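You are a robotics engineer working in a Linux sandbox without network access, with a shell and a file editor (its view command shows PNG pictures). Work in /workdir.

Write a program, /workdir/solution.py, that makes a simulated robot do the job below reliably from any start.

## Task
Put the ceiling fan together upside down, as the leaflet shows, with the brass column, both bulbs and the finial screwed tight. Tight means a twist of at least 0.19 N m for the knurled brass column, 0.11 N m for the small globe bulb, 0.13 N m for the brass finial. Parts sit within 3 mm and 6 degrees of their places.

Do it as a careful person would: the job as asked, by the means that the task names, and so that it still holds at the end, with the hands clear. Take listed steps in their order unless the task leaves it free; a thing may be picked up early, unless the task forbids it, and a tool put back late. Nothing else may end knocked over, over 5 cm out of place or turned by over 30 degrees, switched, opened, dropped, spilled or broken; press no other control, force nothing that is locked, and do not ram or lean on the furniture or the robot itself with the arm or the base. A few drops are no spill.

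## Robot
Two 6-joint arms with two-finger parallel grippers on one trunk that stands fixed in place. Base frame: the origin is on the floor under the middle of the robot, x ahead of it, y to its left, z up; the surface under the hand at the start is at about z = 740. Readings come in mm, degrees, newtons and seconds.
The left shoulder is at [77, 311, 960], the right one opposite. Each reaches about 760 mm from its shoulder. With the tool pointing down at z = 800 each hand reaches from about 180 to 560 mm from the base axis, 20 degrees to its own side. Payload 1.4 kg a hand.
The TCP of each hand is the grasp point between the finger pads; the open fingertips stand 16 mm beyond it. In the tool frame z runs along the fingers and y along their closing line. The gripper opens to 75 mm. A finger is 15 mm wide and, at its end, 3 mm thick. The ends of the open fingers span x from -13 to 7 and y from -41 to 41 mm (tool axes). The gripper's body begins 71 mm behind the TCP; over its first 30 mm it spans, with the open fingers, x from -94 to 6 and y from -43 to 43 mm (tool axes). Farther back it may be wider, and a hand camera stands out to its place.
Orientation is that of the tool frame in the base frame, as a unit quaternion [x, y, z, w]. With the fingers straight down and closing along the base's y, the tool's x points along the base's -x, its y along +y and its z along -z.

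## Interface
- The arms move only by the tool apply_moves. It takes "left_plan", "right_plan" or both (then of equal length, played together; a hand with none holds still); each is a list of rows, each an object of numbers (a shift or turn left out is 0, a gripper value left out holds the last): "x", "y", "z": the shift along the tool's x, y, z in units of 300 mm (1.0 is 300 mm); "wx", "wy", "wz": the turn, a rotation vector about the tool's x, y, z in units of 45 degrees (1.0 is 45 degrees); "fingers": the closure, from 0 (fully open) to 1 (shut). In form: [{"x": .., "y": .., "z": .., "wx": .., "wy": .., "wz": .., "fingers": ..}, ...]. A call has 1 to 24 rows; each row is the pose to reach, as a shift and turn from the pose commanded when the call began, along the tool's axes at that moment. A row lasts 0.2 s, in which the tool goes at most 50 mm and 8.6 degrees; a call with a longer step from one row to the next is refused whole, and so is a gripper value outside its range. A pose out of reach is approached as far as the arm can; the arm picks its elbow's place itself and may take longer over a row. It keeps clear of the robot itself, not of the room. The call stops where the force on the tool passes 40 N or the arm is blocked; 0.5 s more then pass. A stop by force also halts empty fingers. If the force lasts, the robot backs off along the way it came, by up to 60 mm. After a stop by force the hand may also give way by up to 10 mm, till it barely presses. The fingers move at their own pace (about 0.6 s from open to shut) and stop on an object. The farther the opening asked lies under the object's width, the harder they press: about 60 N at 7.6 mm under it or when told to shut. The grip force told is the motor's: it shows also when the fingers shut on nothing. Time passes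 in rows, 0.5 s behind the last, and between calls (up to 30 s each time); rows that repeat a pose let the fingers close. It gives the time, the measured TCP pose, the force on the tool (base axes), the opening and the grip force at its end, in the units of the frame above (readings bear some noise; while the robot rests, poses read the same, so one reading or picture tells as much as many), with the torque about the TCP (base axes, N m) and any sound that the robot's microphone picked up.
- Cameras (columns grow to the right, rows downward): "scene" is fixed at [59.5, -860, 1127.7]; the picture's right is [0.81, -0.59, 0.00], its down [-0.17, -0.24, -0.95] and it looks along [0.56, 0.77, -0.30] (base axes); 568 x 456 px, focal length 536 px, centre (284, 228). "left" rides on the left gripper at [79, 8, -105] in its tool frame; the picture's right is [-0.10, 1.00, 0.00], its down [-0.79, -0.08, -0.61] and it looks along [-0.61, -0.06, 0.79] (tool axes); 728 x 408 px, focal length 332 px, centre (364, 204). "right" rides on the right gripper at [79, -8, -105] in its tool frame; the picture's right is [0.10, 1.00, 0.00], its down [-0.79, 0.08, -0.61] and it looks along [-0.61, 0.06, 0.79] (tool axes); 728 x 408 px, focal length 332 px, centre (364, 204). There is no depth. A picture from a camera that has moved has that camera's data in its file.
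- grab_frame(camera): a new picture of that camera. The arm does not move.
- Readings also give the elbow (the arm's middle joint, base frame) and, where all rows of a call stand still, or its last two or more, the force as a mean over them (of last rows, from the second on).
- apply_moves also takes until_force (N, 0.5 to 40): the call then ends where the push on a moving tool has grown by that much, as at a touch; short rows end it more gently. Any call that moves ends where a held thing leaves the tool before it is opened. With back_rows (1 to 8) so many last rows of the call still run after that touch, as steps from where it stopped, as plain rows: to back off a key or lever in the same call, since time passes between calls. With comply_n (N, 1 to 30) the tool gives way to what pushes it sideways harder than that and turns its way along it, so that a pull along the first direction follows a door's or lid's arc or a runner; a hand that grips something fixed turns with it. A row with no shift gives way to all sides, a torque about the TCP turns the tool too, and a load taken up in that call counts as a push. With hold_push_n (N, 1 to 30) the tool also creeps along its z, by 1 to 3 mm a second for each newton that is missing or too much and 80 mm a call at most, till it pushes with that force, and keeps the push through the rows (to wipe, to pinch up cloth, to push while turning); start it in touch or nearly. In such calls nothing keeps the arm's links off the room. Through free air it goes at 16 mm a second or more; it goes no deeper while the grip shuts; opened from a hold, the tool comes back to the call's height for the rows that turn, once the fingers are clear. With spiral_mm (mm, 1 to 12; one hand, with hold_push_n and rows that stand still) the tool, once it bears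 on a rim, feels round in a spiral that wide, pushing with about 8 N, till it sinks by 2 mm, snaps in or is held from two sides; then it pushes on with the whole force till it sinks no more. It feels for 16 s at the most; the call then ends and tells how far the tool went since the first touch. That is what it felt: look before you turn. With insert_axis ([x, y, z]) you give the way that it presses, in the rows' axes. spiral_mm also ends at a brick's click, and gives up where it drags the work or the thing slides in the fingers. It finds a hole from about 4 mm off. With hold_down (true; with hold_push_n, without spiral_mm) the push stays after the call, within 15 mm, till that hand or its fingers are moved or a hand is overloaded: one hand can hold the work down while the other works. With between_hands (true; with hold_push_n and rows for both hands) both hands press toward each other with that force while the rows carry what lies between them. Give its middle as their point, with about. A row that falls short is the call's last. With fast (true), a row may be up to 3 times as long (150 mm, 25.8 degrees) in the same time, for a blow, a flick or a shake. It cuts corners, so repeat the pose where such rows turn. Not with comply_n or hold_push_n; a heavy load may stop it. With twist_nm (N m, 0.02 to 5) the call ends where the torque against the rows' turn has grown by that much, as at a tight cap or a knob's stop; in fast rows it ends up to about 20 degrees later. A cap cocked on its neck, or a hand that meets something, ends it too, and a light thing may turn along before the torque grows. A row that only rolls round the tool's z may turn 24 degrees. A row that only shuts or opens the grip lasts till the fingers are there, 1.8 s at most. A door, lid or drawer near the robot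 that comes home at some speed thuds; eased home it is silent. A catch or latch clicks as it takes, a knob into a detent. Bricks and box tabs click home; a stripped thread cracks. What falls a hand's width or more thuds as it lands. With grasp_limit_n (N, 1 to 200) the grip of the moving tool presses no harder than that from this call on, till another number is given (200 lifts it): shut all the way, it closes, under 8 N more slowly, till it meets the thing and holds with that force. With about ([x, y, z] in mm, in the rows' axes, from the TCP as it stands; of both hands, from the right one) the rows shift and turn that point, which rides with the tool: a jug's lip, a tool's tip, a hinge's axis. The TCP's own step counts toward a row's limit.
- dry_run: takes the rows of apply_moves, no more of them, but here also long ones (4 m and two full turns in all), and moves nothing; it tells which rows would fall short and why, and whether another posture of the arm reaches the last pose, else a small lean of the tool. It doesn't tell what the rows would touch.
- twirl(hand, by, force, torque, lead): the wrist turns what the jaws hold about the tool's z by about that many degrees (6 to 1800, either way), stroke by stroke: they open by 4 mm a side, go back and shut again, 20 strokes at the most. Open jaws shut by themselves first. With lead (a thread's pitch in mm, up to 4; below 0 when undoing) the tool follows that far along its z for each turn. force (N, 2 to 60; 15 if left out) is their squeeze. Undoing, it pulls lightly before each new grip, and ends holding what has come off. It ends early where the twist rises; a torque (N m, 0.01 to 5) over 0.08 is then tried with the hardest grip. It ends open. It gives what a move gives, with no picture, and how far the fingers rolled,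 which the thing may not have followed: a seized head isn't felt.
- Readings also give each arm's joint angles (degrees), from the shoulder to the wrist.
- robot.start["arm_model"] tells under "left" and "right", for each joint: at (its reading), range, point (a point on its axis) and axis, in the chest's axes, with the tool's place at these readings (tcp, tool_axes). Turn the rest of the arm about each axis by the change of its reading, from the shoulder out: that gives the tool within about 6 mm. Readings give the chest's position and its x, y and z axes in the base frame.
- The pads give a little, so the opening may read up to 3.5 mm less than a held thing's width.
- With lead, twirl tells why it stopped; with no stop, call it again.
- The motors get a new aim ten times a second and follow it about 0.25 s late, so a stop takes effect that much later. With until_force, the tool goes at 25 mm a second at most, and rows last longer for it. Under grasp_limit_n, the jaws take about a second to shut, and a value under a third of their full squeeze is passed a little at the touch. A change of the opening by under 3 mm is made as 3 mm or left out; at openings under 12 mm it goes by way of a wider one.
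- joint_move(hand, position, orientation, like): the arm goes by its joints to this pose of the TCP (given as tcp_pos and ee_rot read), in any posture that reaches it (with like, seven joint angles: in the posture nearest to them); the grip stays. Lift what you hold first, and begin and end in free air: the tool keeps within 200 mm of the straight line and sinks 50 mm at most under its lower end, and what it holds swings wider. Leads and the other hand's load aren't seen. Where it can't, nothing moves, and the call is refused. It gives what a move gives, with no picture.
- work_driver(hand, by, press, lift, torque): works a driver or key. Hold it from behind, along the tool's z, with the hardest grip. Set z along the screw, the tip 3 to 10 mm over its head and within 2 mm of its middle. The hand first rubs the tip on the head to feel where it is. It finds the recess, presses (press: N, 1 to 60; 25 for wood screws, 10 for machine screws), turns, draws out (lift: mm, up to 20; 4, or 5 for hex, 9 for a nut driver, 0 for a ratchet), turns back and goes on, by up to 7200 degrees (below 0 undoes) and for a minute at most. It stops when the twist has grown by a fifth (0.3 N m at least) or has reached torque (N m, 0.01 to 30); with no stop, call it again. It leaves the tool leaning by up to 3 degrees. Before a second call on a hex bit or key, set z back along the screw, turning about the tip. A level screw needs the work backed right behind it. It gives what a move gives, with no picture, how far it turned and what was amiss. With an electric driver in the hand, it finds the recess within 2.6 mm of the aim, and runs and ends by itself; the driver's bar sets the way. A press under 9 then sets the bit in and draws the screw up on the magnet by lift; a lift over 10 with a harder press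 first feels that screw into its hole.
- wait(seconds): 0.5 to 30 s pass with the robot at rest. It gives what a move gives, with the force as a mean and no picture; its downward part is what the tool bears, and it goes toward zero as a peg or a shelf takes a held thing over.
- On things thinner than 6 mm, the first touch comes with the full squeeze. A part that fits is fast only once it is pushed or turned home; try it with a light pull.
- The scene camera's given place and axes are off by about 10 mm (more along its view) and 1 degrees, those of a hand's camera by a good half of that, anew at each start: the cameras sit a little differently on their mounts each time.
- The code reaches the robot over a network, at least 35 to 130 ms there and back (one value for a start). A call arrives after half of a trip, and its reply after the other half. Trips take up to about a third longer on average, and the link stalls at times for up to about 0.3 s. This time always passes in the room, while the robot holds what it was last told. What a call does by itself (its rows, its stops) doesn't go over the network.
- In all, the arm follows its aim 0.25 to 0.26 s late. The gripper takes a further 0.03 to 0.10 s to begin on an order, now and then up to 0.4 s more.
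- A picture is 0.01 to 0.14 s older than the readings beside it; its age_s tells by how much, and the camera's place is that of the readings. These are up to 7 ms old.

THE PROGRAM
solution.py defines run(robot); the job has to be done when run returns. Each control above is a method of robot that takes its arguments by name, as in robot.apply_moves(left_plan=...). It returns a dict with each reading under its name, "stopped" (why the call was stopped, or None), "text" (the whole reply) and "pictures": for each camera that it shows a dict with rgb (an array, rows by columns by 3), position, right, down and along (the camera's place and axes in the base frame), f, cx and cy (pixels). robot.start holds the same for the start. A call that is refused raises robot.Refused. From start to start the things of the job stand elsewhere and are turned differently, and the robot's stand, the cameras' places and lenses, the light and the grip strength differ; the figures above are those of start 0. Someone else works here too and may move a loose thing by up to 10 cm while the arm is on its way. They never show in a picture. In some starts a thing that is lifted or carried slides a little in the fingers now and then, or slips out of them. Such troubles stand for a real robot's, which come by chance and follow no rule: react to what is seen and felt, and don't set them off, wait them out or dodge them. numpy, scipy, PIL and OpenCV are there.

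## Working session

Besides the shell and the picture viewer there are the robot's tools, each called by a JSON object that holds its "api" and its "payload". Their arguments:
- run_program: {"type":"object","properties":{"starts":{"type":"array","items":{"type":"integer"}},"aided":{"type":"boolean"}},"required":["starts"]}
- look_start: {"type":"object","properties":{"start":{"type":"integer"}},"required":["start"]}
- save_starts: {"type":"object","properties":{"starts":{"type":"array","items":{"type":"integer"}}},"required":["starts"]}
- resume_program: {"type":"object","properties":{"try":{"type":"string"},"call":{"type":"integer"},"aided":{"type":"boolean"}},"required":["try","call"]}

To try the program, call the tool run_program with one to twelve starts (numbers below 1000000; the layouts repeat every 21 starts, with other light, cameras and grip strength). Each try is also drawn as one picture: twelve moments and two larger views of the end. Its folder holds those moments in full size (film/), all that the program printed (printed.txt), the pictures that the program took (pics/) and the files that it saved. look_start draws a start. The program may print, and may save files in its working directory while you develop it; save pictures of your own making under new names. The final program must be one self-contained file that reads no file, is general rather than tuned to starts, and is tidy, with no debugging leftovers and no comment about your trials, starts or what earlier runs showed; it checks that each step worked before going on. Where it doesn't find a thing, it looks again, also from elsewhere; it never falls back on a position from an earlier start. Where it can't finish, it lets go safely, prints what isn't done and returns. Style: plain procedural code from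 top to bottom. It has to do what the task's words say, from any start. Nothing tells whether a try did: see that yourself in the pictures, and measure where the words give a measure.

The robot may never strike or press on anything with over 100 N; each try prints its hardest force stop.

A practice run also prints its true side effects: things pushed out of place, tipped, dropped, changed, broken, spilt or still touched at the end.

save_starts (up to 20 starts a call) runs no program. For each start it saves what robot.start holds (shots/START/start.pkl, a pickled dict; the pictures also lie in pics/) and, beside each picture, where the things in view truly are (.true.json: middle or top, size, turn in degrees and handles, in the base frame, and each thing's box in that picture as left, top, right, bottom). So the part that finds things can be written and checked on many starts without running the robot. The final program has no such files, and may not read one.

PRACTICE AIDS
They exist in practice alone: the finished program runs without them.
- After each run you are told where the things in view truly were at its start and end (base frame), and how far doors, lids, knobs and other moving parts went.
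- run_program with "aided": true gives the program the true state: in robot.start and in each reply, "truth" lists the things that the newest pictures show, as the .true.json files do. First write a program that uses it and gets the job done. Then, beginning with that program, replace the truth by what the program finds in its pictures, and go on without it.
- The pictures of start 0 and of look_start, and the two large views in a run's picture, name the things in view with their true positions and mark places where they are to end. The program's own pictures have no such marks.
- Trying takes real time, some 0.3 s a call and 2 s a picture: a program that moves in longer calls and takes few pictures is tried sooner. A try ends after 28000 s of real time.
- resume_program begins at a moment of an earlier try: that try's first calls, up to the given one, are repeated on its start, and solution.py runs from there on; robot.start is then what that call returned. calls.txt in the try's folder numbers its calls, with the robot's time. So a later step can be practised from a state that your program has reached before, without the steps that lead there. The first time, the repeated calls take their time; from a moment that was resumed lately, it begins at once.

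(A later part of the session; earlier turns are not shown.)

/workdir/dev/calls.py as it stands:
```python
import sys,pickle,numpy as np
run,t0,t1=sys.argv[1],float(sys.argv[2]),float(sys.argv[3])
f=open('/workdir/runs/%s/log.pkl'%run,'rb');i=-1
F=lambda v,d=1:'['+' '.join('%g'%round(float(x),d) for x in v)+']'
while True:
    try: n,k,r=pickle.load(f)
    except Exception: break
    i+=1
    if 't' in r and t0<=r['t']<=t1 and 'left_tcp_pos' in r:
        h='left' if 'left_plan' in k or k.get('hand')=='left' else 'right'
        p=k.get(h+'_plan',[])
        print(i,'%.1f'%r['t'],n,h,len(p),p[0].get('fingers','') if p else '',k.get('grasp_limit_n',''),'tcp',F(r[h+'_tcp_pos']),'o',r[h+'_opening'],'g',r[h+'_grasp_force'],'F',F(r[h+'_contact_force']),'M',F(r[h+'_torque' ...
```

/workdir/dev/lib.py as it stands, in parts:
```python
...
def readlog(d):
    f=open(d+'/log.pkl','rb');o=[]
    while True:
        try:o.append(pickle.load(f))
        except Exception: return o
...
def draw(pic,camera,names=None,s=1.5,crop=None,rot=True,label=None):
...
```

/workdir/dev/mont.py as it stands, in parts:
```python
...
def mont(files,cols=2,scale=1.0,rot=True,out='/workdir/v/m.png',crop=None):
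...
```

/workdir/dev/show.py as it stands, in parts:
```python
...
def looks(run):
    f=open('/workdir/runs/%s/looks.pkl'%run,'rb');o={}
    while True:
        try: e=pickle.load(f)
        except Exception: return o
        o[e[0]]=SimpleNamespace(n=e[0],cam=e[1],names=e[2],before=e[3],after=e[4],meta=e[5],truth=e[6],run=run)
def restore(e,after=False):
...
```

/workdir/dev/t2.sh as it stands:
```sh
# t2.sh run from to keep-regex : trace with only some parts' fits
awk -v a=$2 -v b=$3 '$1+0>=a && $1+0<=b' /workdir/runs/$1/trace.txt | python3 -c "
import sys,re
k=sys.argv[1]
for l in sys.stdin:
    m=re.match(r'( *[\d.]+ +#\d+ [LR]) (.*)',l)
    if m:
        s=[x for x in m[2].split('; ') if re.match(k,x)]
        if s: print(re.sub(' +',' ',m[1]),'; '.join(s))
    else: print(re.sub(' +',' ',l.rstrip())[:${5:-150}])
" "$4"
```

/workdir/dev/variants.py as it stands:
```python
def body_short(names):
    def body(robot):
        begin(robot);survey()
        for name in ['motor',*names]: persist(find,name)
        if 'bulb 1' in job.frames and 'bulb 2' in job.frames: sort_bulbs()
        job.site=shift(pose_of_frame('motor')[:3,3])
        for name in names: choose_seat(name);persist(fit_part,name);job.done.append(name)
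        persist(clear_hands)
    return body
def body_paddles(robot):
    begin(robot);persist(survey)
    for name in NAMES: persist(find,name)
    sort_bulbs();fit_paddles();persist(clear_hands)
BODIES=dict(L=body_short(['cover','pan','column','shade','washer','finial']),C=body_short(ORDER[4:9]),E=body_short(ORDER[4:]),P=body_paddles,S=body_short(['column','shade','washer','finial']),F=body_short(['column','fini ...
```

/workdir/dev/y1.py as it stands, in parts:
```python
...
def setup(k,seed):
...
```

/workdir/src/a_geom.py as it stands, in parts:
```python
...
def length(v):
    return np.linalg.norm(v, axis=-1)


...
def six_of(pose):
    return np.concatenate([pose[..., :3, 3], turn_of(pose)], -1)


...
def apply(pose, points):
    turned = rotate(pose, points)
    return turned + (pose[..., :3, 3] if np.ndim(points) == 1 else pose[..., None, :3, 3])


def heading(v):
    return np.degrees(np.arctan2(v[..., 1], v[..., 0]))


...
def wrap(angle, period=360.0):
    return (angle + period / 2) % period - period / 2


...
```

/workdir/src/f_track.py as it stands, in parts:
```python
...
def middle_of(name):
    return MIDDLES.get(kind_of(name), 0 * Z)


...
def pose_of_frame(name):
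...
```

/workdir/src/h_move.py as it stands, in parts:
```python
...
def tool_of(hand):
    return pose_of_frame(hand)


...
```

```bash
cd /workdir && bash dev/t2.sh 018_start89 630 680 P4 230; bash dev/t2.sh 018_start88 560 720 P4 200
```

```text
 630.3 = miss_of_motor [-4.9 2.3] 3.1 motor[490 -3 835] y-22 t0
 634.2 #148 R P4 124/0.67
 634.2 = miss_of_motor [-5.8 3.8] 3.3 motor[490 -3 835] y-22 t0
 634.2 > put_in paddle 4
 634.2 = best_fitting_grasp 0.28 left [398 402 787 1 -165 1]
 634.2 > take left paddle 4 [24 0 14 0 -168 0]
 642.6 #149 L P4 120/0.88[0 -0.3 1.2]
 645.1 #150 L P4 91/0.71
 647.4 #151 L P4 80/0.59
 649.3 #152 L P4 80/0.56
 651.2 #153 L P4 81/0.56
 652.5 FAILED in close_on : the fingers did not get the paddle 4
 652.5 > clear_hands
 658.7 #154 L P4 141/0.56[0.4 0.6 -1.1]
 658.7 > shove [478 0 749 0 0 71]
 658.7 = miss_of_motor [-6 3.8] 3.3 motor[490 -3 835] y-22 t0
 658.7 > put_in paddle 4
 658.7 = best_fitting_grasp 0.27 left [398 402 786 1 -166 2]
 658.7 > take left paddle 4 [24 0 14 0 -168 0]
 663.7 #156 L P4 116/0.87
 666.2 #157 L P4 91/0.70
 668.4 #158 L P4 82/0.59
 670.4 #159 L P4 81/0.60
 672.3 #160 L P4 83/0.60
 673.5 FAILED in close_on : the fingers did not get the paddle 4
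 673.5 > clear_hands
 679.7 #161 L P4 144/0.57[0.3 0.4 -0.8]
 679.7 > shove [478 0 749 0 0 71]
 679.7 = miss_of_motor [-6.1 3.8] 3.3 motor[490 -3 835] y-22 t0
 679.7 > put_in paddle 4
 679.7 = best_fitting_grasp 0.28 left [398 402 787 0 -165 1]
 679.7 > take left paddle 4 [24 0 14 0 -168 0]
 562.9 = close_on F[-0.3 0.4 -0.2] M[-0.23 0.06 -0.02] o12.0 g54 [84 0.1 93.5 -0.2 -135.8 0.1] motor[497 -12 835] y-53 t0
 562.9 = miss_of_motor [7.1 8.8] 30.0 motor[497 -12 835] y-53 t0
 569.1 = miss_of_motor [-4.8 1.5] 3.0 motor[510 -6 835] y-26 t0
 573.3 #138 R P4 111/0.59
 573.3 = miss_of_motor [-5.7 3.3] 3.2 motor[510 -6 835] y-26 t0
 573.3 > put_in paddle 4
 573.3 = best_fitting_grasp 0.03 left [482 508 774 -6 -173 34]
 573.3 > take left paddle 4 [23 0 14 0 180 0]
 582.2 #139 L P4 170/0.73[-0.7 -1 -3.3]
 582.2 FAILED in take : the paddle 4 lies otherwise than it seemed
 582.2 > clear_hands
 587.9 #140 L P4 181/0.48[-0.5 -0.9 1.8]
 587.9 > shove [502 0 749 0 0 67]
 587.9 = miss_of_motor [-5.8 3.3] 3.2 motor[510 -6 835] y-26 t0
 587.9 > put_in paddle 4
 587.9 = best_fitting_grasp 0.21 left [433 520 777 -11 -169 31]
 587.9 > take left paddle 4 [23 0 14 0 -176 0]
 593.3 #142 L P4 180/0.61[0.5 -0.2 4.3]
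 597.0 #143 L P4 184/0.53[1.2 -0.1 -0.2]
 599.1 #144 L P4 159/0.45
 601.4 #145 L P4 167/0.50
 603.2 #146 L P4 167/0.49
 604.5 FAILED in close_on : the fingers did not get the paddle 4
 604.5 > clear_hands
 611.4 #147 L P4 186/0.48[0.5 0.4 -0.7]
 611.4 > shove [502 0 749 0 0 67]
 611.4 = miss_of_motor [-5.8 3.4] 3.2 motor[510 -6 835] y-26 t0
 611.4 > put_in paddle 4
 611.4 = best_fitting_grasp 0.20 left [434 520 773 -11 -169 33]
 611.4 > take left paddle 4 [23 0 14 0 -176 0]
 617.4 #149 L P4 180/0.60[-0.1 -0.4 1.6]
 621.4 #150 L P4 184/0.54[1 0.1 -0.8]
 623.5 #151 L P4 159/0.46
 625.5 #152 L P4 167/0.49
 626.8 FAILED in close_on : the fingers did not get the paddle 4
 626.8 > clear_hands
 633.6 #153 L P4 188/0.48
 633.6 > shove [502 0 749 0 0 67]
 633.6 = miss_of_motor [-5.8 3.4] 3.2 motor[510 -6 835] y-26 t0
 633.6 > put_in paddle 4
 633.6 = best_fitting_grasp 0.20 left [435 521 773 -12 -169 33]
 633.6 > take left paddle 4 [23 0 14 0 -176 0]
 639.3 #155 L P4 180/0.60[0.1 -0.2 1]
 643.0 #156 L P4 184/0.53[0.7 0.1 -0.4]
 645.2 #157 L P4 164/0.48
 646.5 FAILED in close_on : the fingers did not get the paddle 4
 646.5 > clear_hands
 653.4 #158 L P4 186/0.47
 653.4 > shove [502 0 749 0 0 67]
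 653.4 = miss_of_motor [-5.8 3.4] 3.2 motor[510 -6 835] y-26 t0
 653.4 > put_in paddle 4
 653.4 = best_fitting_grasp 0.20 left [435 521 773 -12 -170 33]
 653.4 > take left paddle 4 [23 0 14 0 -176 0]
 659.0 #160 L P4 181/0.61[-0.7 -0.2 0.9]
 662.9 #161 L P4 184/0.54[0.9 0.2 -0.4]
 664.9 #162 L P4 161/0.46
 666.3 = close_on F[-0.7 0 -0.1] M[0.02 0.07 -0.01] o17.5 g54 [21.9 -0.1 14.7 0.5 176 -0.3] motor[510 -6 835] y-26 t0 paddle[533 499 753] y-7 t22 paddle[454 159 828] y109 t2 paddle[674 51 828] y19 t2 
 668.5 #163 L P4 105/0.53[-1.1 0.5 -0.6]
 668.5 FAILED in put_in : the paddle 4 sits badly in the hand
 668.5 > clear_hands
 671.0 > lay_down left paddle 4 [593 210 766 -12 -7 99]
 676.7 #164 L P4 98/0.49
 685.0 #165 L P4 131/0.51[-1.4 6.6 9.5]
 687.9 #166 L P4 169/0.68[0.2 -4.7 -12.3]
 693.1 #167 L P4 114/0.71[-1.7 2.1 -2.1]
 693.1 #168 R P4 32/0.43
 693.1 > shove [502 0 749 0 0 71]
 693.1 = miss_of_motor [-5.7 3.3] 7.2 motor[510 -6 835] y-26 t0
 705.2 = close_on F[-0.4 0.6 -0.5] M[-0.22 -0.21 -0.12] o12.0 g54 [81.4 -0.1 92.5 -101.5 -101.7 40.7] motor[510 -6 835] y-26 t0
 705.2 = miss_of_motor [-5.6 2.9] 7.1 motor[510 -6 835] y-26 t0
 709.2 = miss_of_motor [-3.5 -1.1] 0.7 motor[508 -1 835] y-20 t0
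 713.2 = miss_of_motor [-3.9 -1.3] 0.7 motor[508 -1 835] y-20 t0
 713.2 > put_in paddle 4
 713.2 = best_fitting_grasp 0.38 left [585 232 784 -135 115 -31]
 713.2 > take left paddle 4 [24 0 14 0 -168 0]
```

```bash
cd /workdir && python dev/calls.py 018_start89 644 654 | cut -c1-150; python dev/calls.py 018_start88 600 605| cut -c1-150;  python dev/calls.py 018_start88 624 627| cut -c1-150; python dev/calls.py 018_start98 655 663| cut -c1-150; grep -h "close_on.*paddle\[" runs/018_*/trace.txt | awk '{print $10,$11,$12,$13,$14,$15,$16,$17}' | head -50 | tr '\n' ';'; cd dev; python - <<'E'
from show import *
ims=[]
for run,ns in (('018_start89',[152,153]),('018_start88',[145,146])):
    L=looks(run)
    for n in ns:
        e=L[n];p=restore(e,True)
        ims.append(draw(p,e.cam,['paddle 4','board'],s=1.0,label=run[-3:]+' %d'%n))
mont(ims,2,1,rot=False)
E
```

```text
386 645.1 apply_moves left 7   tcp [397.5 401.5 799.1] o 38.2 g 0.0 F [-1.2 -0.2 -0.1] M [-0.02 -0.04 0.03] 
388 647.4 apply_moves left 6   tcp [398.1 402.4 782.4] o 38.2 g 0.0 F [0.2 0.4 0] M [0.02 -0.02 0] 
390 649.3 apply_moves left 5   tcp [397.4 401.6 782.6] o 38.2 g 0.0 F [0.5 -0.3 -0.1] M [-0.02 -0.01 0.02] 
392 651.2 apply_moves left 5   tcp [397.7 401.7 782.8] o 38.2 g 0.1 F [0.2 0.5 -1.1] M [0.03 0.02 0.03] 
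394 652.5 apply_moves left 1 1.0 200 tcp [397.9 402.9 782.8] o 25.7 g 53.0 F [-1 -0.6 -0.4] M [0.15 0 0.07] 
395 653.5 apply_moves left 1 0.4933333333333333 200 tcp [398 402.8 782.8] o 37.8 g 0.1 F [-1.1 -0.4 0] M [0 -0.02 -0.02] 
362 601.4 apply_moves left 5   tcp [438.3 517.6 775.5] o 38.4 g 0.0 F [0.5 -0.8 -0.8] M [0.01 0 -0.01] 
364 603.2 apply_moves left 5   tcp [438.1 517.4 775.1] o 38.4 g 0.0 F [2.8 1 -0.1] M [0 -0.01 -0.03] 
366 604.5 apply_moves left 1 1.0 200 tcp [437.8 517.7 775.1] o 20.9 g 53.6 F [1.3 -0.2 -0.8] M [0.01 0 -0.02] 
379 625.5 apply_moves left 5   tcp [436.9 517.8 774.1] o 37.9 g 0.2 F [0 -0.7 -0.1] M [-0.02 -0.02 0.02] 
381 626.8 apply_moves left 1 1.0 200 tcp [436.8 517.9 774.1] o 20.9 g 54.2 F [-1.8 -0.3 -0.6] M [0 0.04 -0.03] 
381 656.5 apply_moves left 7   tcp [407.5 401.5 800.4] o 38.4 g 0.1 F [-0.4 -0.4 -0.3] M [0.02 -0.04 -0.02] 
383 658.5 apply_moves left 6   tcp [407 401.1 782.9] o 38.4 g 0.0 F [0.4 0 -0.1] M [0.06 0.06 0.02] 
385 660.4 apply_moves left 5   tcp [406 401.2 784.2] o 38.4 g 0.0 F [-0.8 -0.1 0.3] M [0 0.02 0] 
387 661.6 apply_moves left 1 1.0 200 tcp [406.2 401.7 784.2] o 25.8 g 56.8 F [-2 -0.7 0.3] M [0.12 0 -0.03] 
388 662.6 apply_moves left 1 0.4933333333333333 200 tcp [406.1 401.9 784.3] o 37.8 g 0.0 F [0.3 0.3 -0.1] M [0.01 0.02 0.03] 
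o17.6 g51 [20.5 -0.1 20.5 0.1 167.9 0.1];o17.6 g51 [20.2 0.1 18.4 -0.3 167.9 -0.3];o17.3 g51 [22.1 -0.1 18.7 0.3 168.1 0.3];o17.3 g51 [22.5 0 19.6 -0.2 168.6 0.5];o17.6 g59 [21.8 0 18.4 0.1 168.8 -0.3];o17.6 g59 [22 0 20.2 0.1 168.6 -0.6];o17.6 g59 [21.4 0 19.5 0 168.3 0.3];o17.2 g59 [21.3 0.1 17.7 -0.3 172.6 -0.1];o17.3 g60 [21.3 0 20.4 0.1 168.2 -0.2];o17.3 g60 [22.4 0 17.8 0 172.3 -0.2];o17.3 g60 [20.5 -0.1 17.8 0.5 168.8 -0.2];o17.3 g60 [20.9 0 16 0.3 171.8 -0.6];o17.5 g55 [20.7 -0.1 19.7 0.2 168.1 0];o17.5 g55 [20.1 0 16.5 -0.1 171.9 -0.1];o17.5 g55 [20.5 0.1 19.1 -0.3 168 0];o17.5 g55 [23.9 0.3 8.8 -0.1 169 -2.1];o17.3 g54 [21.7 0 19.5 0.1 168.5 0.1];o17.3 g54 [21.5 0.1 17.4 -0.1 172.1 -0.6];o17.5 g54 [22.1 0 13.4 -0.1 179.8 -0.3];o17.3 g54 [20.7 0.1 18.7 -0.1 168.5 -0.1];o17.5 g54 [21.9 -0.1 14.7 0.5 176 -0.3];o17.5 g54 [20.5 -0.1 21 0.4 167.2 0.1];o17.6 g54 [20.8 0.1 19.2 -0.3 168.5 -0.1];o17.6 g54 [21 0 19.1 -0.1 172.3 0];o17.6 g54 [24 -0.1 17.8 0.4 173.3 -0.1];o17.6 g54 [19.5 -0.2 17.4 0.4 168.1 0.7];o17.4 g58 [20.4 0.1 20 -0.4 167.8 -0.1];o17.4 g58 [19 0.1 20.8 -0.2 167.3 -0.1];o17.4 g58 [20.3 -0.1 18.8 0.1 168.5 0.3];o17.4 g58 [20.4 -0.1 18.5 0.1 168.3 0.4];o17.5 g50 [23 0 17.3 0.1 172.9 -0.2];o17.3 g50 [22.7 -0.2 14.2 0.6 176.7 -0.1];o17.5 g50 [21.1 0 15.5 -0.2 172.2 0.1];o17.5 g50 [22.8 -0.1 18.7 0.1 172.6 0.2];o17.5 g59 [21.7 -0.1 19.2 0.2 168.6 0.2];o17.3 g57 [23.3 0.1 20 -0.1 168.6 -0.3];o17.3 g56 [22.4 0 17.8 0.1 172.6 -0.1];o17.3 g56 [20.1 -0.2 18.6 0.6 167.9 0.4];o17.4 g58 [21 0 19.4 -0.2 168.4 0.1];o17.1 g57 [22.6 0.1 17.1 -0.1 172.4 -0.3];o17.4 g56 [20.7 -0.1 17.9 0.2 168.4 -0.1];o17.4 g57 [20.6 0 18.9 -0.1 168.2 0.4];
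```

View /workdir/v/m.png

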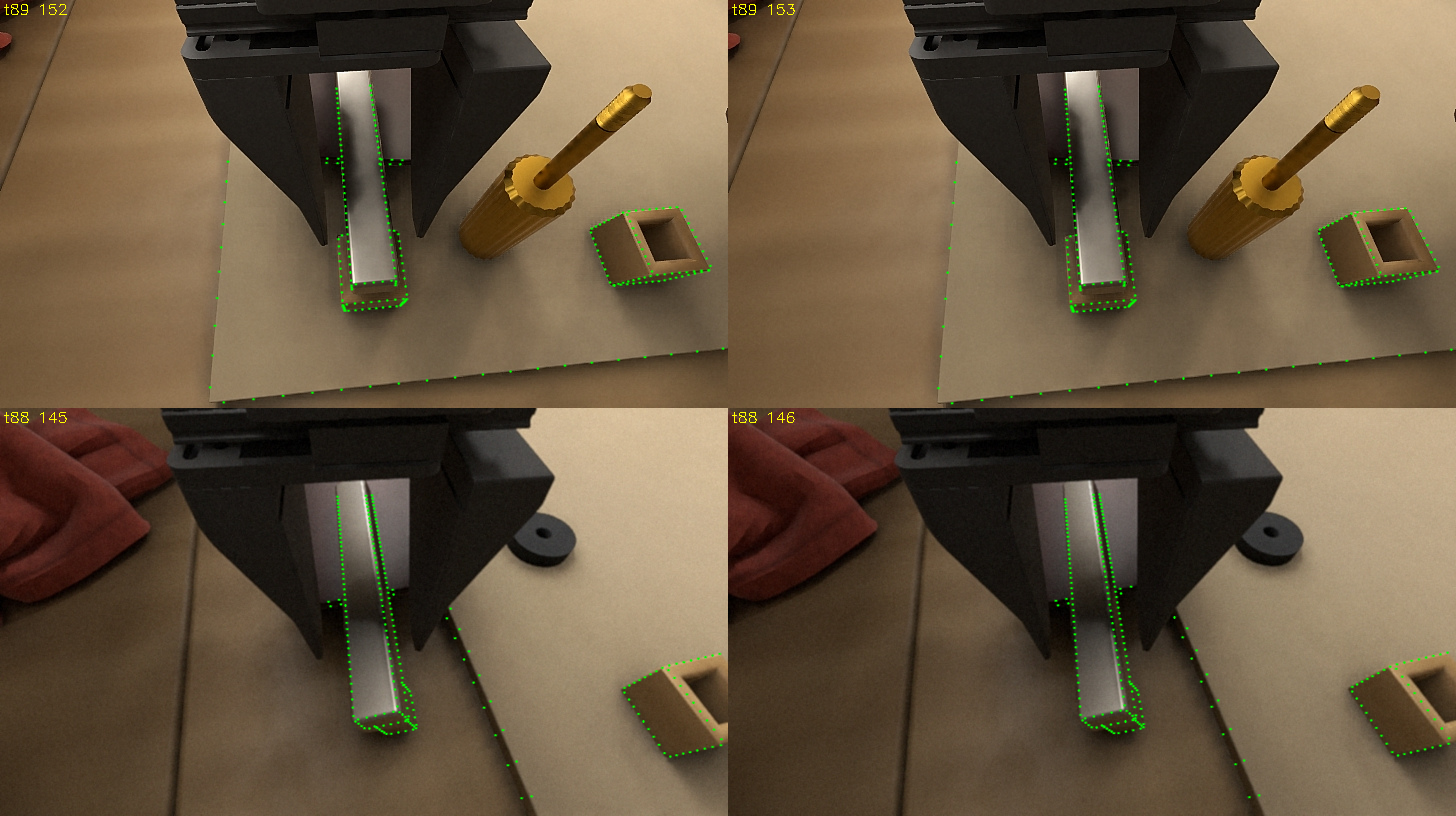

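```bash
cd /workdir && grep -n "bulb 2" runs/018_start97/trace.txt | cut -c1-140 | head -8;  bash dev/t2.sh 018_start97 505 560 B2 160; echo; bash dev/t2.sh 018_start98 225 345 B1 200; grep -n "bulb" runs/018_start98/trace.txt | cut -c1-140 | awk '$1+0>0' | tail -32 | grep -v FAILED | head -20
```

```text
33: 111.6 = plan_move bulb 2 None -> 
88: 196.6 = plan_move bulb 2 None -> 
187: 408.1 = plan_move bulb 2 None -> 
247: 506.9 = plan_move bulb 2 right -> [435 -498 754 -3 74 4]
248: 506.9 > take right bulb 2 [-4 -2 38 -48 84 -28]
251: 522.1  FAILED in take : the bulb 2 is not where it was
255: 530.5 = plan_move bulb 2 right -> [435 -498 754 -3 74 4]
256: 530.5 > take right bulb 2 [-4 -2 38 -48 84 -28]
 506.9 = make_sure [0.4 -2 0.5 -2.2 -0.4 -0.1] paddle[507 400 764] y0 t3 paddle[499 174 828] y86 t2 paddle[660 -13 828] y-4 t2 paddle[473 -173 828] y-94 t2
 506.9 = let_go [0.4 -2 0.5 -2.2 -0.4 -0.1] F[0.7 -0.2 0.6] M[0 0 0.01] o29.5 g0 motor[486 0 835] y-49 t0 paddle[507 400 764] y0 t3 paddle[499 174 828] y86 t2 p
 506.9 = plan_move cover None ->
 506.9 = plan_move bulb 2 right -> [435 -498 754 -3 74 4]
 506.9 > take right bulb 2 [-4 -2 38 -48 84 -28]
 518.7 #125 R B2 43/0.57
 522.1 FAILED in take : the bulb 2 is not where it was
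 522.1 > clear_hands
 530.5 = plan_move bulb 2 right -> [435 -498 754 -3 74 4]
 530.5 > take right bulb 2 [-4 -2 38 -48 84 -28]
 536.0 #129 R B2 43/0.58
 539.6 FAILED in take : the bulb 2 is not where it was
 539.6 > clear_hands
 546.4 = plan_move bulb 2 right -> [435 -498 754 -3 74 4]
 546.4 > take right bulb 2 [-4 -2 38 -48 84 -28]
 551.8 #133 R B2 41/0.59
 555.6 FAILED in take : the bulb 2 is not where it was
 555.6 > clear_hands

 227.7 = make_sure [-0.9 1.8 1.8 2 0.5 0.3] paddle[507 400 764] y0 t3 paddle[507 275 764] y0 t3 paddle[507 -172 828] y-84 t2 paddle[507 -500 764] y0 t3
 227.7 = let_go [-0.9 1.8 1.8 2 0.5 0.3] F[0.5 0.2 0.5] M[-0.03 0 0.02] o29.4 g0 motor[489 0 835] y-129 t0 paddle[507 400 764] y0 t3 paddle[507 275 764] y0 t3 paddle[507 -172 828] y-84 t2 paddle[507 -
 227.7 = plan_move cover None ->
 227.7 = plan_move bulb 1 right -> [424 -395 754 -52 61 69]
 227.7 > take right bulb 1 [-8 7 45 121 32 23]
 242.1 #56 R B1 54/0.55[0.8 0.2 -1.8]
 242.1 FAILED in take : the bulb 1 lies otherwise than it seemed
 242.1 > clear_hands
 245.4 #57 L B1 13/0.28
 250.9 #58 R B1 15/0.39
 250.9 = plan_move bulb 1 right -> [422 -444 754 -28 70 37]
 250.9 > take right bulb 1 [-9 9 39 61 56 -12]
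 257.8 #59 R B1 44/0.61[-2.1 -0.9 -1.6]
 257.8 FAILED in take : the bulb 1 lies otherwise than it seemed
 257.8 > clear_hands
 257.8 #60 L B1 13/0.29
 264.4 #61 R B1 14/0.39
 264.4 = plan_move bulb 1 right -> [438 -454 754 -47 63 62]
 264.4 > take right bulb 1 [-8 7 45 121 33 23]
 271.7 #62 R B1 55/0.54[1.7 0 -0.9]
 271.7 FAILED in take : the bulb 1 lies otherwise than it seemed
 271.7 > clear_hands
 271.7 #63 L B1 13/0.29
 278.3 #64 R B1 15/0.32
 278.3 = plan_move bulb 1 right -> [422 -444 754 -28 70 37]
 278.3 > take right bulb 1 [-9 9 39 61 56 -12]
 285.0 #65 R B1 43/0.62[-1.4 -0.7 -0.8]
 288.4 #66 R B1 56/0.43[-0.8 -0.7 -0.9]
 291.9 #67 R B1 49/0.09
 294.4 #68 R B1 58/0.18
 297.2 #69 R B1 58/0.20
 299.6 FAILED in close_on : the fingers did not get the bulb 1
 299.6 > clear_hands
 303.1 #70 L B1 13/0.02
 308.2 #71 R B1 18/0.00; B1 13/0.00
 308.2 = plan_move bulb 1 right -> [436 -322 754 63 54 -83]
 308.2 > take right bulb 1 [-7 -4 48 -150 19 -27]
 315.7 #72 R B1 58/0.44[-0.5 -0.1 -1.4]
 315.7 FAILED in take : the bulb 1 lies otherwise than it seemed
 315.7 > clear_hands
 319.1 #73 L B1 17/0.30
 324.1 = plan_move bulb 1 None ->
 324.1 CHECKPOINT fit_paddle 1 call 181 cpu 66 real 1420
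 324.1 > shove [478 0 749 0 0 55]
 324.1 = miss_of_motor [-3.3 3.9] 94.8 motor[489 0 835] y-129 t0
 331.5 #75 L B1 27/0.29
 337.5 = close_on F[-0.2 0.4 -0.4] M[-0.12 0.02 -0.09] o11.8 g57 [81.1 -0.1 93.5 -0.3 -136.2 0] motor[489 0 835] y-129 t0
 337.5 = miss_of_motor [-2.2 3.8] 82.7 motor[489 0 835] y-129 t0
104: 250.9 = plan_move bulb 1 right -> [422 -444 754 -28 70 37]
105: 250.9 > take right bulb 1 [-9 9 39 61 56 -12]
111: 264.4 = plan_move bulb 1 right -> [438 -454 754 -47 63 62]
112: 264.4 > take right bulb 1 [-8 7 45 121 33 23]
118: 278.3 = plan_move bulb 1 right -> [422 -444 754 -28 70 37]
119: 278.3 > take right bulb 1 [-9 9 39 61 56 -12]
129: 308.2 = plan_move bulb 1 right -> [436 -322 754 63 54 -83]
130: 308.2 > take right bulb 1 [-7 -4 48 -150 19 -27]
136: 324.1 = plan_move bulb 1 None -> 
224: 514.9 = plan_move bulb 1 None -> 
278: 604.0 = plan_move bulb 1 None -> 
345: 719.1 = plan_move bulb 1 None -> 
534:1106.3 CHECKPOINT fit_bulb 1 call 642 cpu 148 real 6114
535:1106.3 > put_in bulb 1
537:1106.3  = plan_move bulb 1 None -> 
542:1112.0 > put_in bulb 1
544:1112.0  = plan_move bulb 1 None -> 
549:1114.7 > put_in bulb 1
551:1114.7  = plan_move bulb 1 None -> 
556:1114.7 > put_in bulb 1
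```

```bash
cd /workdir/dev; python - <<'E'
from show import *
ims=[]
for run,name,ns in (('018_start97','bulb 2',[125,126]),('018_start98','bulb 1',[56,65,66,67])):
    L=looks(run)
    for n in ns:
        e=L[n];p=restore(e,True)
        ims.append(draw(p,e.cam,[name,'board','motor'],s=.7,label=run[-3:]+' %d'%n))
        T=pose_of_frame(name);print(n,apply(T,38.6*Z).round(),heading(T[:3,2]).round(),[(t['centre'],t['yaw']) for t in e.truth if 'bulb' in t['name']],six_of(tool_of('right')).round(), tool_of('right')[:3,2].round(2))
mont(ims,3,1,rot=False)
E
```

```text
125 [ 571. -213.  765.] -55.0 [([389.0, -430.0, 761.0], -164.0), ([574.0, -203.0, 761.0], 94.0)] [ 563. -218.  824.    9.  165.   -2.] [ 0.26 -0.03 -0.97]
126 [ 571. -213.  765.] -55.0 [([389.0, -430.0, 761.0], -164.0), ([574.0, -203.0, 761.0], 94.0)] [ 565. -213.  785.    8.  165.   -1.] [ 0.26 -0.03 -0.97]
56 [705. -39. 765.] 131.0 [([407.0, -422.0, 761.0], 98.0), ([723.0, -41.0, 761.0], -20.0)] [681. -46. 824. -17. 127.   8.] [ 0.77  0.2  -0.61]
65 [707. -41. 765.] 131.0 [([407.0, -422.0, 761.0], 98.0), ([723.0, -41.0, 761.0], -20.0)] [690. -66. 825. -83.  89.  21.] [ 0.42  0.75 -0.51]
66 [707. -41. 765.] 134.0 [([407.0, -422.0, 761.0], 98.0), ([723.0, -41.0, 761.0], -20.0)] [695. -54. 784. -84.  90.  22.] [ 0.4   0.75 -0.53]
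67 [707. -41. 765.] 134.0 [([407.0, -422.0, 761.0], 98.0), ([722.0, -42.0, 761.0], -34.0)] [696. -53. 760. -86.  87.  24.] [ 0.36  0.78 -0.52]
```

View /workdir/v/m.png

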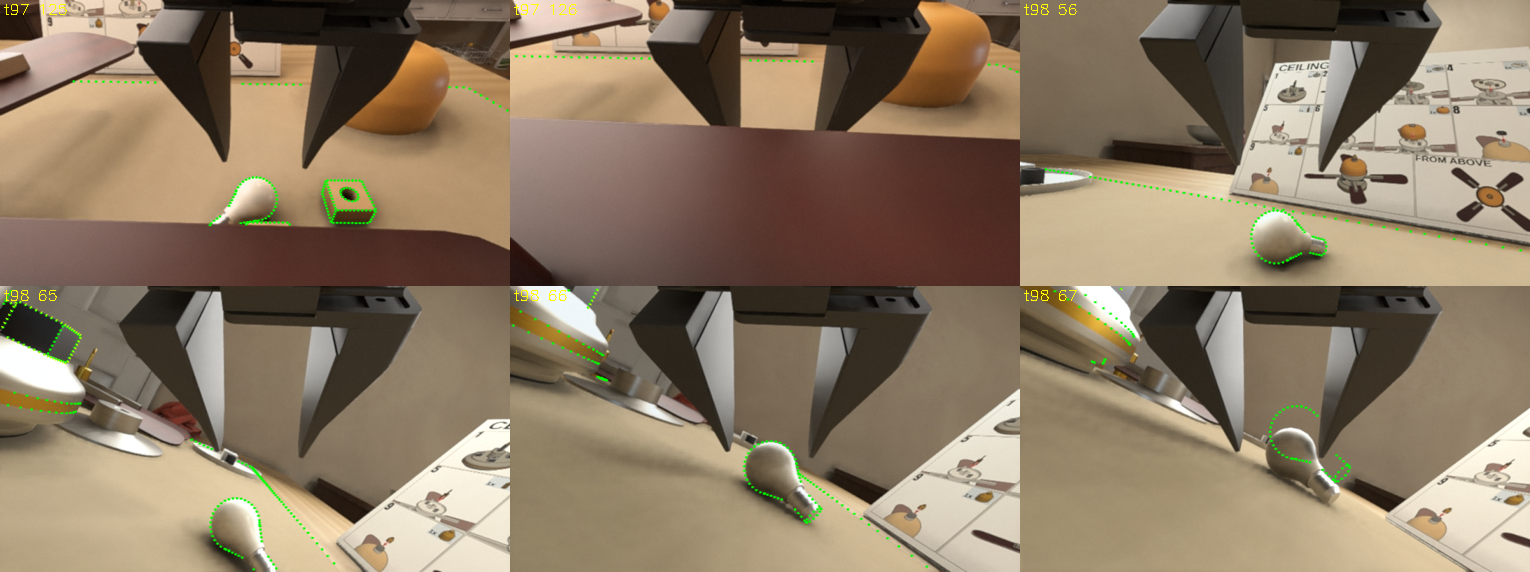

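```bash
cd /workdir; python dev/calls.py 018_start98 284 301 | cut -c1-150; cd dev; python - <<'E'
from show import *
L=looks('018_start98')
for n in (65,66,67,68,69):
    e=L[n];restore(e,False);print(n,job.angles['right'].round(1),job.more_lead['right'].round(2).tolist(), tool_of('right')[:3,3].round(), 'cam z',pose_of_frame('right camera')[2,3].round())
log=readlog('/workdir/runs/018_start98')
for i,(n,k,r) in enumerate(log):
    if n=='apply_moves' and 288<r['t']<298: print(r['t'],[[round(v*(300 if len(a)==1 else 45),1) for a,v in row.items()] for row in k['right_plan']])
E
cat fake.py | head -120; cat both.sh
```

```text
159 285.0 apply_moves right 21   tcp [696.6 -61.3 837.2] o 46.2 g 0.2 F [-1.5 -0.2 -0.4] M [0.02 0 0.01] 
161 288.4 apply_moves right 7   tcp [702.6 -50.2 796.6] o 46.2 g 0.0 F [3 0.5 -1.4] M [-0.01 0.02 -0.03] 
163 291.9 apply_moves right 13   tcp [703.6 -48.2 774] o 46.5 g 1.0 F [-5.5 -2.6 3] M [0.04 -0.06 -0.01] 
165 294.4 apply_moves right 9   tcp [706.8 -47 782.6] o 46.5 g 1.1 F [-8.7 -4 4.6] M [0 -0.07 -0.01] 
167 297.2 apply_moves right 10   tcp [708.5 -46.5 784.3] o 46.5 g 0.7 F [-2.4 -1.5 3.2] M [-0.03 -0.08 -0.02] 
169 299.6 apply_moves right 1 1.0 40 tcp [698.6 -49.2 774.6] o 0.0 g 14.0 F [-8 -2.5 2.4] M [-0.37 0.06 -0.1] 
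170 300.5 apply_moves right 1 0.84 200 tcp [700.1 -48.2 776] o 11.8 g 0.1 F [-5.2 -1.2 2.9] M [0.01 0.04 -0.03] 
65 [ 13.7  70.6  45.   12.4 -40.4 -52.2] [[0.0, -0.0, 0.0, 0.0, 0.0, 0.0], [0.0, 0.0, -0.0, 0.0, 0.0, 0.0]] [690. -66. 825.] cam z 818.0
66 [ 14.6  79.9  34.8  14.2 -39.9 -52.2] [[0.0, -0.0, 0.05, 0.0, 0.0, 0.0], [-0.01, -0.28, -0.0, -0.15, 0.0, 0.0]] [696. -55. 784.] cam z 779.0
67 [ 14.   89.2  21.   20.2 -43.4 -54.9] [[0.0, -0.0, -0.47, 0.0, 0.26, 0.35], [-0.01, 0.3, -0.0, 0.17, 0.0, 0.0]] [697. -53. 761.] cam z 755.0
68 [ 14.1  87.2  24.   17.7 -43.2 -54.7] [[0.0, -0.0, -0.85, 0.0, 0.26, 0.34], [-0.01, 0.28, -0.0, 0.43, 0.14, 0.35]] [700. -52. 769.] cam z 761.0
69 [ 14.2  87.7  22.7  18.1 -42.7 -54.4] [[0.0, -0.0, -1.0, 0.0, 0.25, 0.33], [-0.01, 0.24, -0.0, 0.62, 0.14, 0.66]] [701. -51. 771.] cam z 763.0
288.4 [[15.3, 11.8, 16.4, -1.0, 1.0, 0.5], [26.0, 17.3, 28.9, -1.4, 1.2, 0.5], [31.6, 20.1, 36.1, -1.6, 1.1, 0.4], [32.1, 19.9, 37.4, -1.5, 1.0, 0.3], [31.6, 19.5, 37.1, -1.4, 0.9, 0.2], [31.6, 19.5, 37.1, -1.4, 0.9, 0.2], [21.2, 8.6, 28.9, -0.5, -0.1, -0.5]]
291.9 [[17.4, 8.9, 3.6, -1.5, 0.5, 0.9], [18.8, 10.0, 5.4, -2.0, 0.3, 0.9], [20.1, 10.3, 7.1, -2.3, 0.1, 0.8], [21.1, 10.4, 8.4, -2.5, -0.1, 0.8], [21.9, 10.3, 9.3, -2.6, -0.2, 0.8], [22.4, 10.4, 10.1, -2.7, -0.3, 0.7], [22.9, 10.7, 10.7, -2.9, -0.4, 0.7], [27.0, 14.9, 12.5, -3.5, -0.4, 0.9], [36.5, 24.2, 15.8, -4.6, -0.2, 1.7], [38.6, 25.4, 16.5, -4.6, -0.1, 1.8], [38.1, 24.4, 16.4, -4.5, -0.1, 1.7], [38.1, 24.4, 16.4, -4.5, -0.1, 1.7], [18.7, 12.4, 13.7, -3.0, -0.8, 0.4]]
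294.4 [[14.3, 12.3, 8.2, -1.0, 0.6, 0.4], [13.3, 12.4, 7.9, -1.1, 0.7, 0.8], [23.7, 23.1, 11.0, -2.3, 1.8, 2.5], [22.5, 23.4, 11.3, -2.2, 1.9, 2.9], [2.4, 8.8, 3.7, -0.9, 0.9, 1.4], [-17.7, -5.9, -3.9, 0.4, -0.1, -0.1], [-17.5, -5.7, -3.7, 0.4, -0.1, -0.2], [-17.5, -5.7, -3.7, 0.4, -0.1, -0.2], [1.6, 1.9, 1.0, -0.2, 0.1, 0.3]]
297.2 [[4.8, 3.6, 5.0, 0.2, 0.0, -0.5], [5.1, 4.5, 5.2, -0.0, 0.2, -0.1], [4.9, 4.8, 5.2, -0.1, 0.3, 0.1], [16.1, 15.5, 8.5, -1.4, 1.3, 1.7], [22.5, 22.1, 10.4, -2.1, 1.9, 2.8], [2.2, 7.9, 2.8, -0.8, 1.0, 1.5], [-18.0, -6.3, -4.9, 0.5, 0.1, 0.1], [-18.1, -6.9, -4.8, 0.6, -0.1, -0.2], [-18.1, -6.9, -4.8, 0.6, -0.1, -0.2], [0.4, 0.2, 0.0, 0.0, 0.1, 0.2]]
"""kinematic run of the whole program with perfect perception: python fake.py "[0,1]" seed [v]"""
import os;os.environ['OMP_NUM_THREADS']=os.environ['OPENBLAS_NUM_THREADS']='1'
exec(open('/workdir/dev/y1.py').read().split("if __name__")[0].replace('from lib import *',"exec(open('/workdir/dev/lib.py').read())"))
V=len(sys.argv)>3;OUT=[];CLOCK=[0]
def note(*a):
    OUT.append(' '.join(map(str,a)))
    if V: print('%5.0f'%CLOCK[0],*a,flush=True)
good=SimpleNamespace(share=.7,amount=100,evidence=10)
def drive(hand,angles,push=0*Z,twist=0.,free=True):
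    angles=np.asarray(angles);CLOCK[0]+=.2*(len(angles)+3)+.6
    if leeway(angles).min()<-4: note('LIMIT',hand,leeway(angles).min().round(1),sys._getframe(2).f_code.co_name,sys._getframe(3).f_code.co_name)
    job.angles[hand]=angles[-1].clip(LOWEST,HIGHEST)
    pts=points_of(bodies_of(hand)[1:5],true_links(hand,angles.clip(LOWEST,HIGHEST))).astype(np.float32)
    for n,sc in [(n,[body_of(n)]) for n in parts() if n not in(CUR[0],*riders(hand))]+[('arm',arm_shapes(other_hand(hand)))]:
        g=gaps(pts,sc,5).min()
        if g<(0.5 if CUR[0]!='washer' else -2.5): note('NEAR',hand,n,g.round(1),sys._getframe(2).f_code.co_name,sys._getframe(3).f_code.co_name,CUR[0])
CUR=[None]
def set_fingers(hand,opening,squeeze=200): job.reply[hand+'_opening']=opening or GRIPS[kind_of(CUR[0])].width-1;job.reply[hand+'_grasp_force']=0 if opening else 20;CLOCK[0]+=1.4
def pause(s=.5): pass
def picture_from(h): return None
def sight(*a,**k): return good
def seek(*a): pass
def check_hold(*a): pass
def tighten(h,n,w,b):
    set_fingers(h,0);swing(h,n,-SWING);set_fingers(h,GRIPS[kind_of(n)].width+12);return 1
def bites(h,n): swing(h,n,-SWING);return True
_approach=approach
def approach(h,n,g): CUR[0]=n;_approach(h,n,g)
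_sink=sink
def sink(h,n,d):
    if d>0: _sink(h,n,min(d,offset(n)[2]-SEATS[kind_of(n)].entry+min(SEATS[kind_of(n)].depth,9)))
def wrapf(name,post=None):
    f=globals()[name]
    def g(*a,**k):
        try: r=f(*a,**k)
        except Failed as e:
            if not hasattr(e,'s'): e.s=1;note('FAILED',name,e)
            raise
        if post: post(r,*a)
        return r
    globals()[name]=g
for n in 'route approach put_in shove enter screw_tight move_aside'.split(): wrapf(n)
wrapf('lay_down',lambda r,h,n,p:(V or os.environ.get('L') or n in job.seats) and note('%s->%s%s'%(n,p[:2,3].round().astype(int),'^' if p[2,2]>.99 else '')))
wrapf('best_stand',lambda r,n,p:V and note(n,'stand',six_of(shift(-p[:3,3])@r@inv(p)@shift(p[:3,3]))[[0,1,5]].round().astype(int)))
wrapf('best_fitting_grasp',lambda r,n:(V or r[0]<.2) and note('%s %s%.2f'%(n,(r[1] or '-')[0],r[0])+('(g%.2f s%.2f p%.0f)'%(grasp_comfort(r[1],n,pose_of_frame(n),r[2][None])[0],best_seat_pose(r[1],n,r[2])[0],pitch_of(r[2])) if r[1] else '')))
_btg=best_turning_grasp
wrapf('best_turning_grasp',lambda r,n:V and note('turn %s %s'%(n,r[0][0]),joint_angles(r[0],pose_of_frame(n)@r[1]).round()))
wrapf('viewpoint',lambda r,*a:r is None and note('no view',CUR[0]))
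_watch=watch
def watch(h,n,p):
    _watch(h,n,p)
    if os.environ.get('W'):
        own=SEATS[kind_of(n)];m=apply(p,own.tip)+own.entry*Z;e=pose_of_frame(h+' camera')[:3,3]-m;o=pose_of_frame(other_hand(h)+' camera')[:3,3]-m
        keep=job.angles[other_hand(h)];job.angles[other_hand(h)]=posture_for(other_hand(h),n,shift(own.entry*Z)@p)
        pic=dict(f=332.,centre=np.array([363.5,203.5]),floor=np.zeros((408,728)))
        am=lambda x:visible_lines(pic,*view_of(h,x))['weights'].sum()
        note('W %s d%.0f e%.0f a%.0f n%.0f'%(n,length(e),90-angle_between(e,Z),angle_between(e,o),am(n)));job.angles[other_hand(h)]=keep
exec(open('/workdir/dev/variants.py').read())
if os.environ.get('VAR'):
    def run(r):
        try: BODIES[os.environ['VAR']](r)
        except Failed as e: print('Stopped',e)
def explain(h,n,g):
    sc,p=best_seat_pose(h,n,g);st=seating_stages(n,p)@g;A=angles_for(h,st);fan=['motor',*job.done];op=GRIPS[kind_of(n)].width+12
    for a in A:
        links=true_links(h,a[None]);pts=points_of(bodies_of(h,op)[1:5],links).astype(np.float32);tips=length(pts[0]-links[0,6,:3,3])<op/2+18
        o=[(gaps(pts[:,~tips],[body_of(x)],12)[0].round(1),x) for x in parts() if x!=n]+[(gaps(pts[:,~tips],[(PEDESTAL,np.eye(4))],12)[0].round(1),'ped')]
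        note('\n   ',a.round(),'lee %.0f'%leeway(a),'tips %.1f'%gaps(pts[:,tips],[body_of(x) for x in fan],9)[0],min(o))
if os.environ.get('X'):
    _bf=best_fitting_grasp
    def best_fitting_grasp(n):
        r=_bf(n)
        if r[1] and best_seat_pose(r[1],n,r[2])[0]<.4: explain(r[1],n,r[2])
        return r
_tk=take
def take(h,n,g):
    if kind_of(n)=='bulb':
        a=np.degrees(np.arcsin(abs(g[2,1])));d=apply(inv(g),GRIPS['bulb'].point)[2]
        if a>35 or d>7: note('%s askew %.0f depth %.0f'%(n,a,d))
    _tk(h,n,g)
for k in eval(sys.argv[1]):
    _s=sight;t0=time.time();OUT.clear();CLOCK[0]=0;setup(k,k+int(sys.argv[2]));job.last_seen={};job.shunned=[]
    def begin(robot): pass
    run(None);print(k,'robot %.0f s, cpu %.0f s:'%(CLOCK[0],time.time()-t0),'' if V else ' | '.join(dict.fromkeys(OUT)).replace('paddle ','P').replace('bulb ','B'),flush=True)
cd /workdir/dev
(timeout 570 python fake.py "list($1)[::2]" $2 > /tmp/f0.txt 2>&1) & timeout 570 python fake.py "list($1)[1::2]" $2 > /tmp/f1.txt 2>&1; wait; cat /tmp/f0.txt /tmp/f1.txt | sed 's/Not done.*//' | cut -c1-${3:-420}
```

```bash
cd /workdir/dev; sed -n 1,40p y1.py; cat > a10.py <<'E'
exec(open('/workdir/dev/y1.py').read().split("if __name__")[0])
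for k in range(21):
    setup(k,k);o=[]
    for n in ('bulb 1','bulb 2','finial'):
        T=pose_of_frame(n);c=apply(T,middle_of(n))-SHOULDERS['right'];d=length(c[:2])
        if d>560: o.append('%s %s d%.0f rel %.0f'%(n,apply(T,middle_of(n))[:2].round(),d,wrap(heading(T[:3,2])-heading(c))))
    print(k,o)
E
python a10.py
```

```text
"""kinematic dry run of the plan on a layout"""
from lib import *
def setup(k,seed):
    s=pickle.load(open(f'/workdir/shots/{k}/start.pkl','rb'));begin_tracking(s);T=shot_truth(k);dice=np.random.default_rng(seed)
    job.errors['left'][:6]=dice.normal(size=6)*ARM_SPREAD[:6];job.errors['right'][:6]=dice.normal(size=6)*ARM_SPREAD[:6]
    P=sorted(T['fan paddle'],key=lambda t:t['centre'][1]);p=truth_pose(P[1]);B=shift(*p[:2,3],FELT)@spin(Z,P[1]['yaw'])@shift(200.3,325,0)
    attach('board','world',B,[1]*6);put=lambda n,T:attach(n,'board',inv(B)@T,[1]*6)
    for i,t in enumerate(P): put('paddle %d'%(i+1),truth_pose(t) if t['tilt']<5 else truth_pose(dict(t,tilt=4))@spin(X,-11))
    L={0:[-188.2,591.8,14.7,-10.4,5.6,-34.2],4:[-174,564.5,14.9,-21.4,3.9,-6.5],20:[-204,569.4,14.3,-11.4,4.9,-26.3]}
    if k in L: attach('paddle 4','board',nudge(np.array(L[k])),[1]*6)
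    for n,v in T.items():
        kd=KIND.get(n)
        for i,t in enumerate(v):
            if kd in('motor','cover','pan','shade','column','washer'): put(kd,truth_pose(dict(t,tilt=0)))
            if kd in('bulb','finial'): put(kd+(' %d'%(i+1) if kd=='bulb' else ''),shift(*t['centre'][:2],FELT)@spin(Z,{719:126,729:-100,787:-126,723:121}.get(int(t['centre'][0]),dice.uniform(0,360)))@shift(11 if kd=='bulb' else -5,0,0)@RESTS[kd][0][0])
    job.done=[];job.seats={};job.berth=78;job.shunned=[]
    for h in HANDS: job.angles[h]=angles_for(h,tool_pose([300,SHOULDERS[h][1]*1.1,1020],0,15))
    return put
def pitch_of(T): return angle_between(T[:3,2],-Z)*(1 if T[2,0]<0 else -1)
if __name__=='__main__':
  for k in eval(sys.argv[1]):
    put=setup(k,k+int(sys.argv[2]));t0=time.time();choose_site();o=['%d site %s'%(k,six_of(job.site)[[0,1,5]].round().astype(int))]
    def stage(n,why):
        level(n);G,m=moving_grasps(n);s,h,g,p=best_move(n,HANDS,G,[m*grasp_comfort(h,n,pose_of_frame(n),G) for h in HANDS])
        if h is None: o.append('%s:no'%n);return
        if why!='way' and later_comfort(n,p)<.12: o.append('%s:later'%n);return
        o.append('%s:%s %s%.2f p%d->%s%s %.2f'%(n,why,h[0],s,pitch_of(pose_of_frame(n)@g),p[:2,3].round().astype(int),'^' if p[2,2]>.99 else '',later_comfort(n,p)));put(n,p)
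    def tidy(way_only):
        for n in ORDER[4:]:
            level(n)
            if gap_of(n,pose_of_frame(n),swept_by_fan(),10)<6: stage(n,'way')
            elif not way_only and later_comfort(n,pose_of_frame(n))<.12: stage(n,'%.2f'%later_comfort(n,pose_of_frame(n)))
    def shove(goal):
        for i in range(4):
            d=six_of(inv(goal)@pose_of_frame('motor'))
            if length(d[:2])<6 and abs(d[5])<4: return
            h,g,T=best_shove(goal)
            if h is None: o.append('SHOVE FAILS');put('motor',goal);return
            put('motor',T)
    def fit_(n,carrier,pose):
0 ['bulb 2 [714. -55.] d698 rel 105']
1 ['bulb 2 [ 661. -182.] d612 rel -87']
2 ['bulb 2 [728. -45.] d714 rel -121']
3 ['bulb 2 [ 635. -214.] d581 rel -157']
4 ['bulb 2 [ 782. -278.] d722 rel -128']
5 ['bulb 2 [ 651. -271.] d592 rel -12']
6 []
7 ['bulb 2 [ 659. -268.] d600 rel 157']
8 ['bulb 2 [ 661. -137.] d623 rel 55']
9 ['bulb 2 [ 684. -246.] d626 rel -66']
10 ['bulb 2 [ 663. -270.] d604 rel -92']
11 ['bulb 2 [ 632. -174.] d585 rel 87']
12 []
13 []
14 ['bulb 2 [719. -35.] d710 rel 99']
15 ['bulb 2 [ 684. -199.] d632 rel -49']
16 ['bulb 2 [ 676. -213.] d623 rel -13']
17 ['bulb 2 [671. -62.] d656 rel -82']
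18 ['bulb 2 [ 691. -200.] d638 rel -49']
19 []
20 []
```

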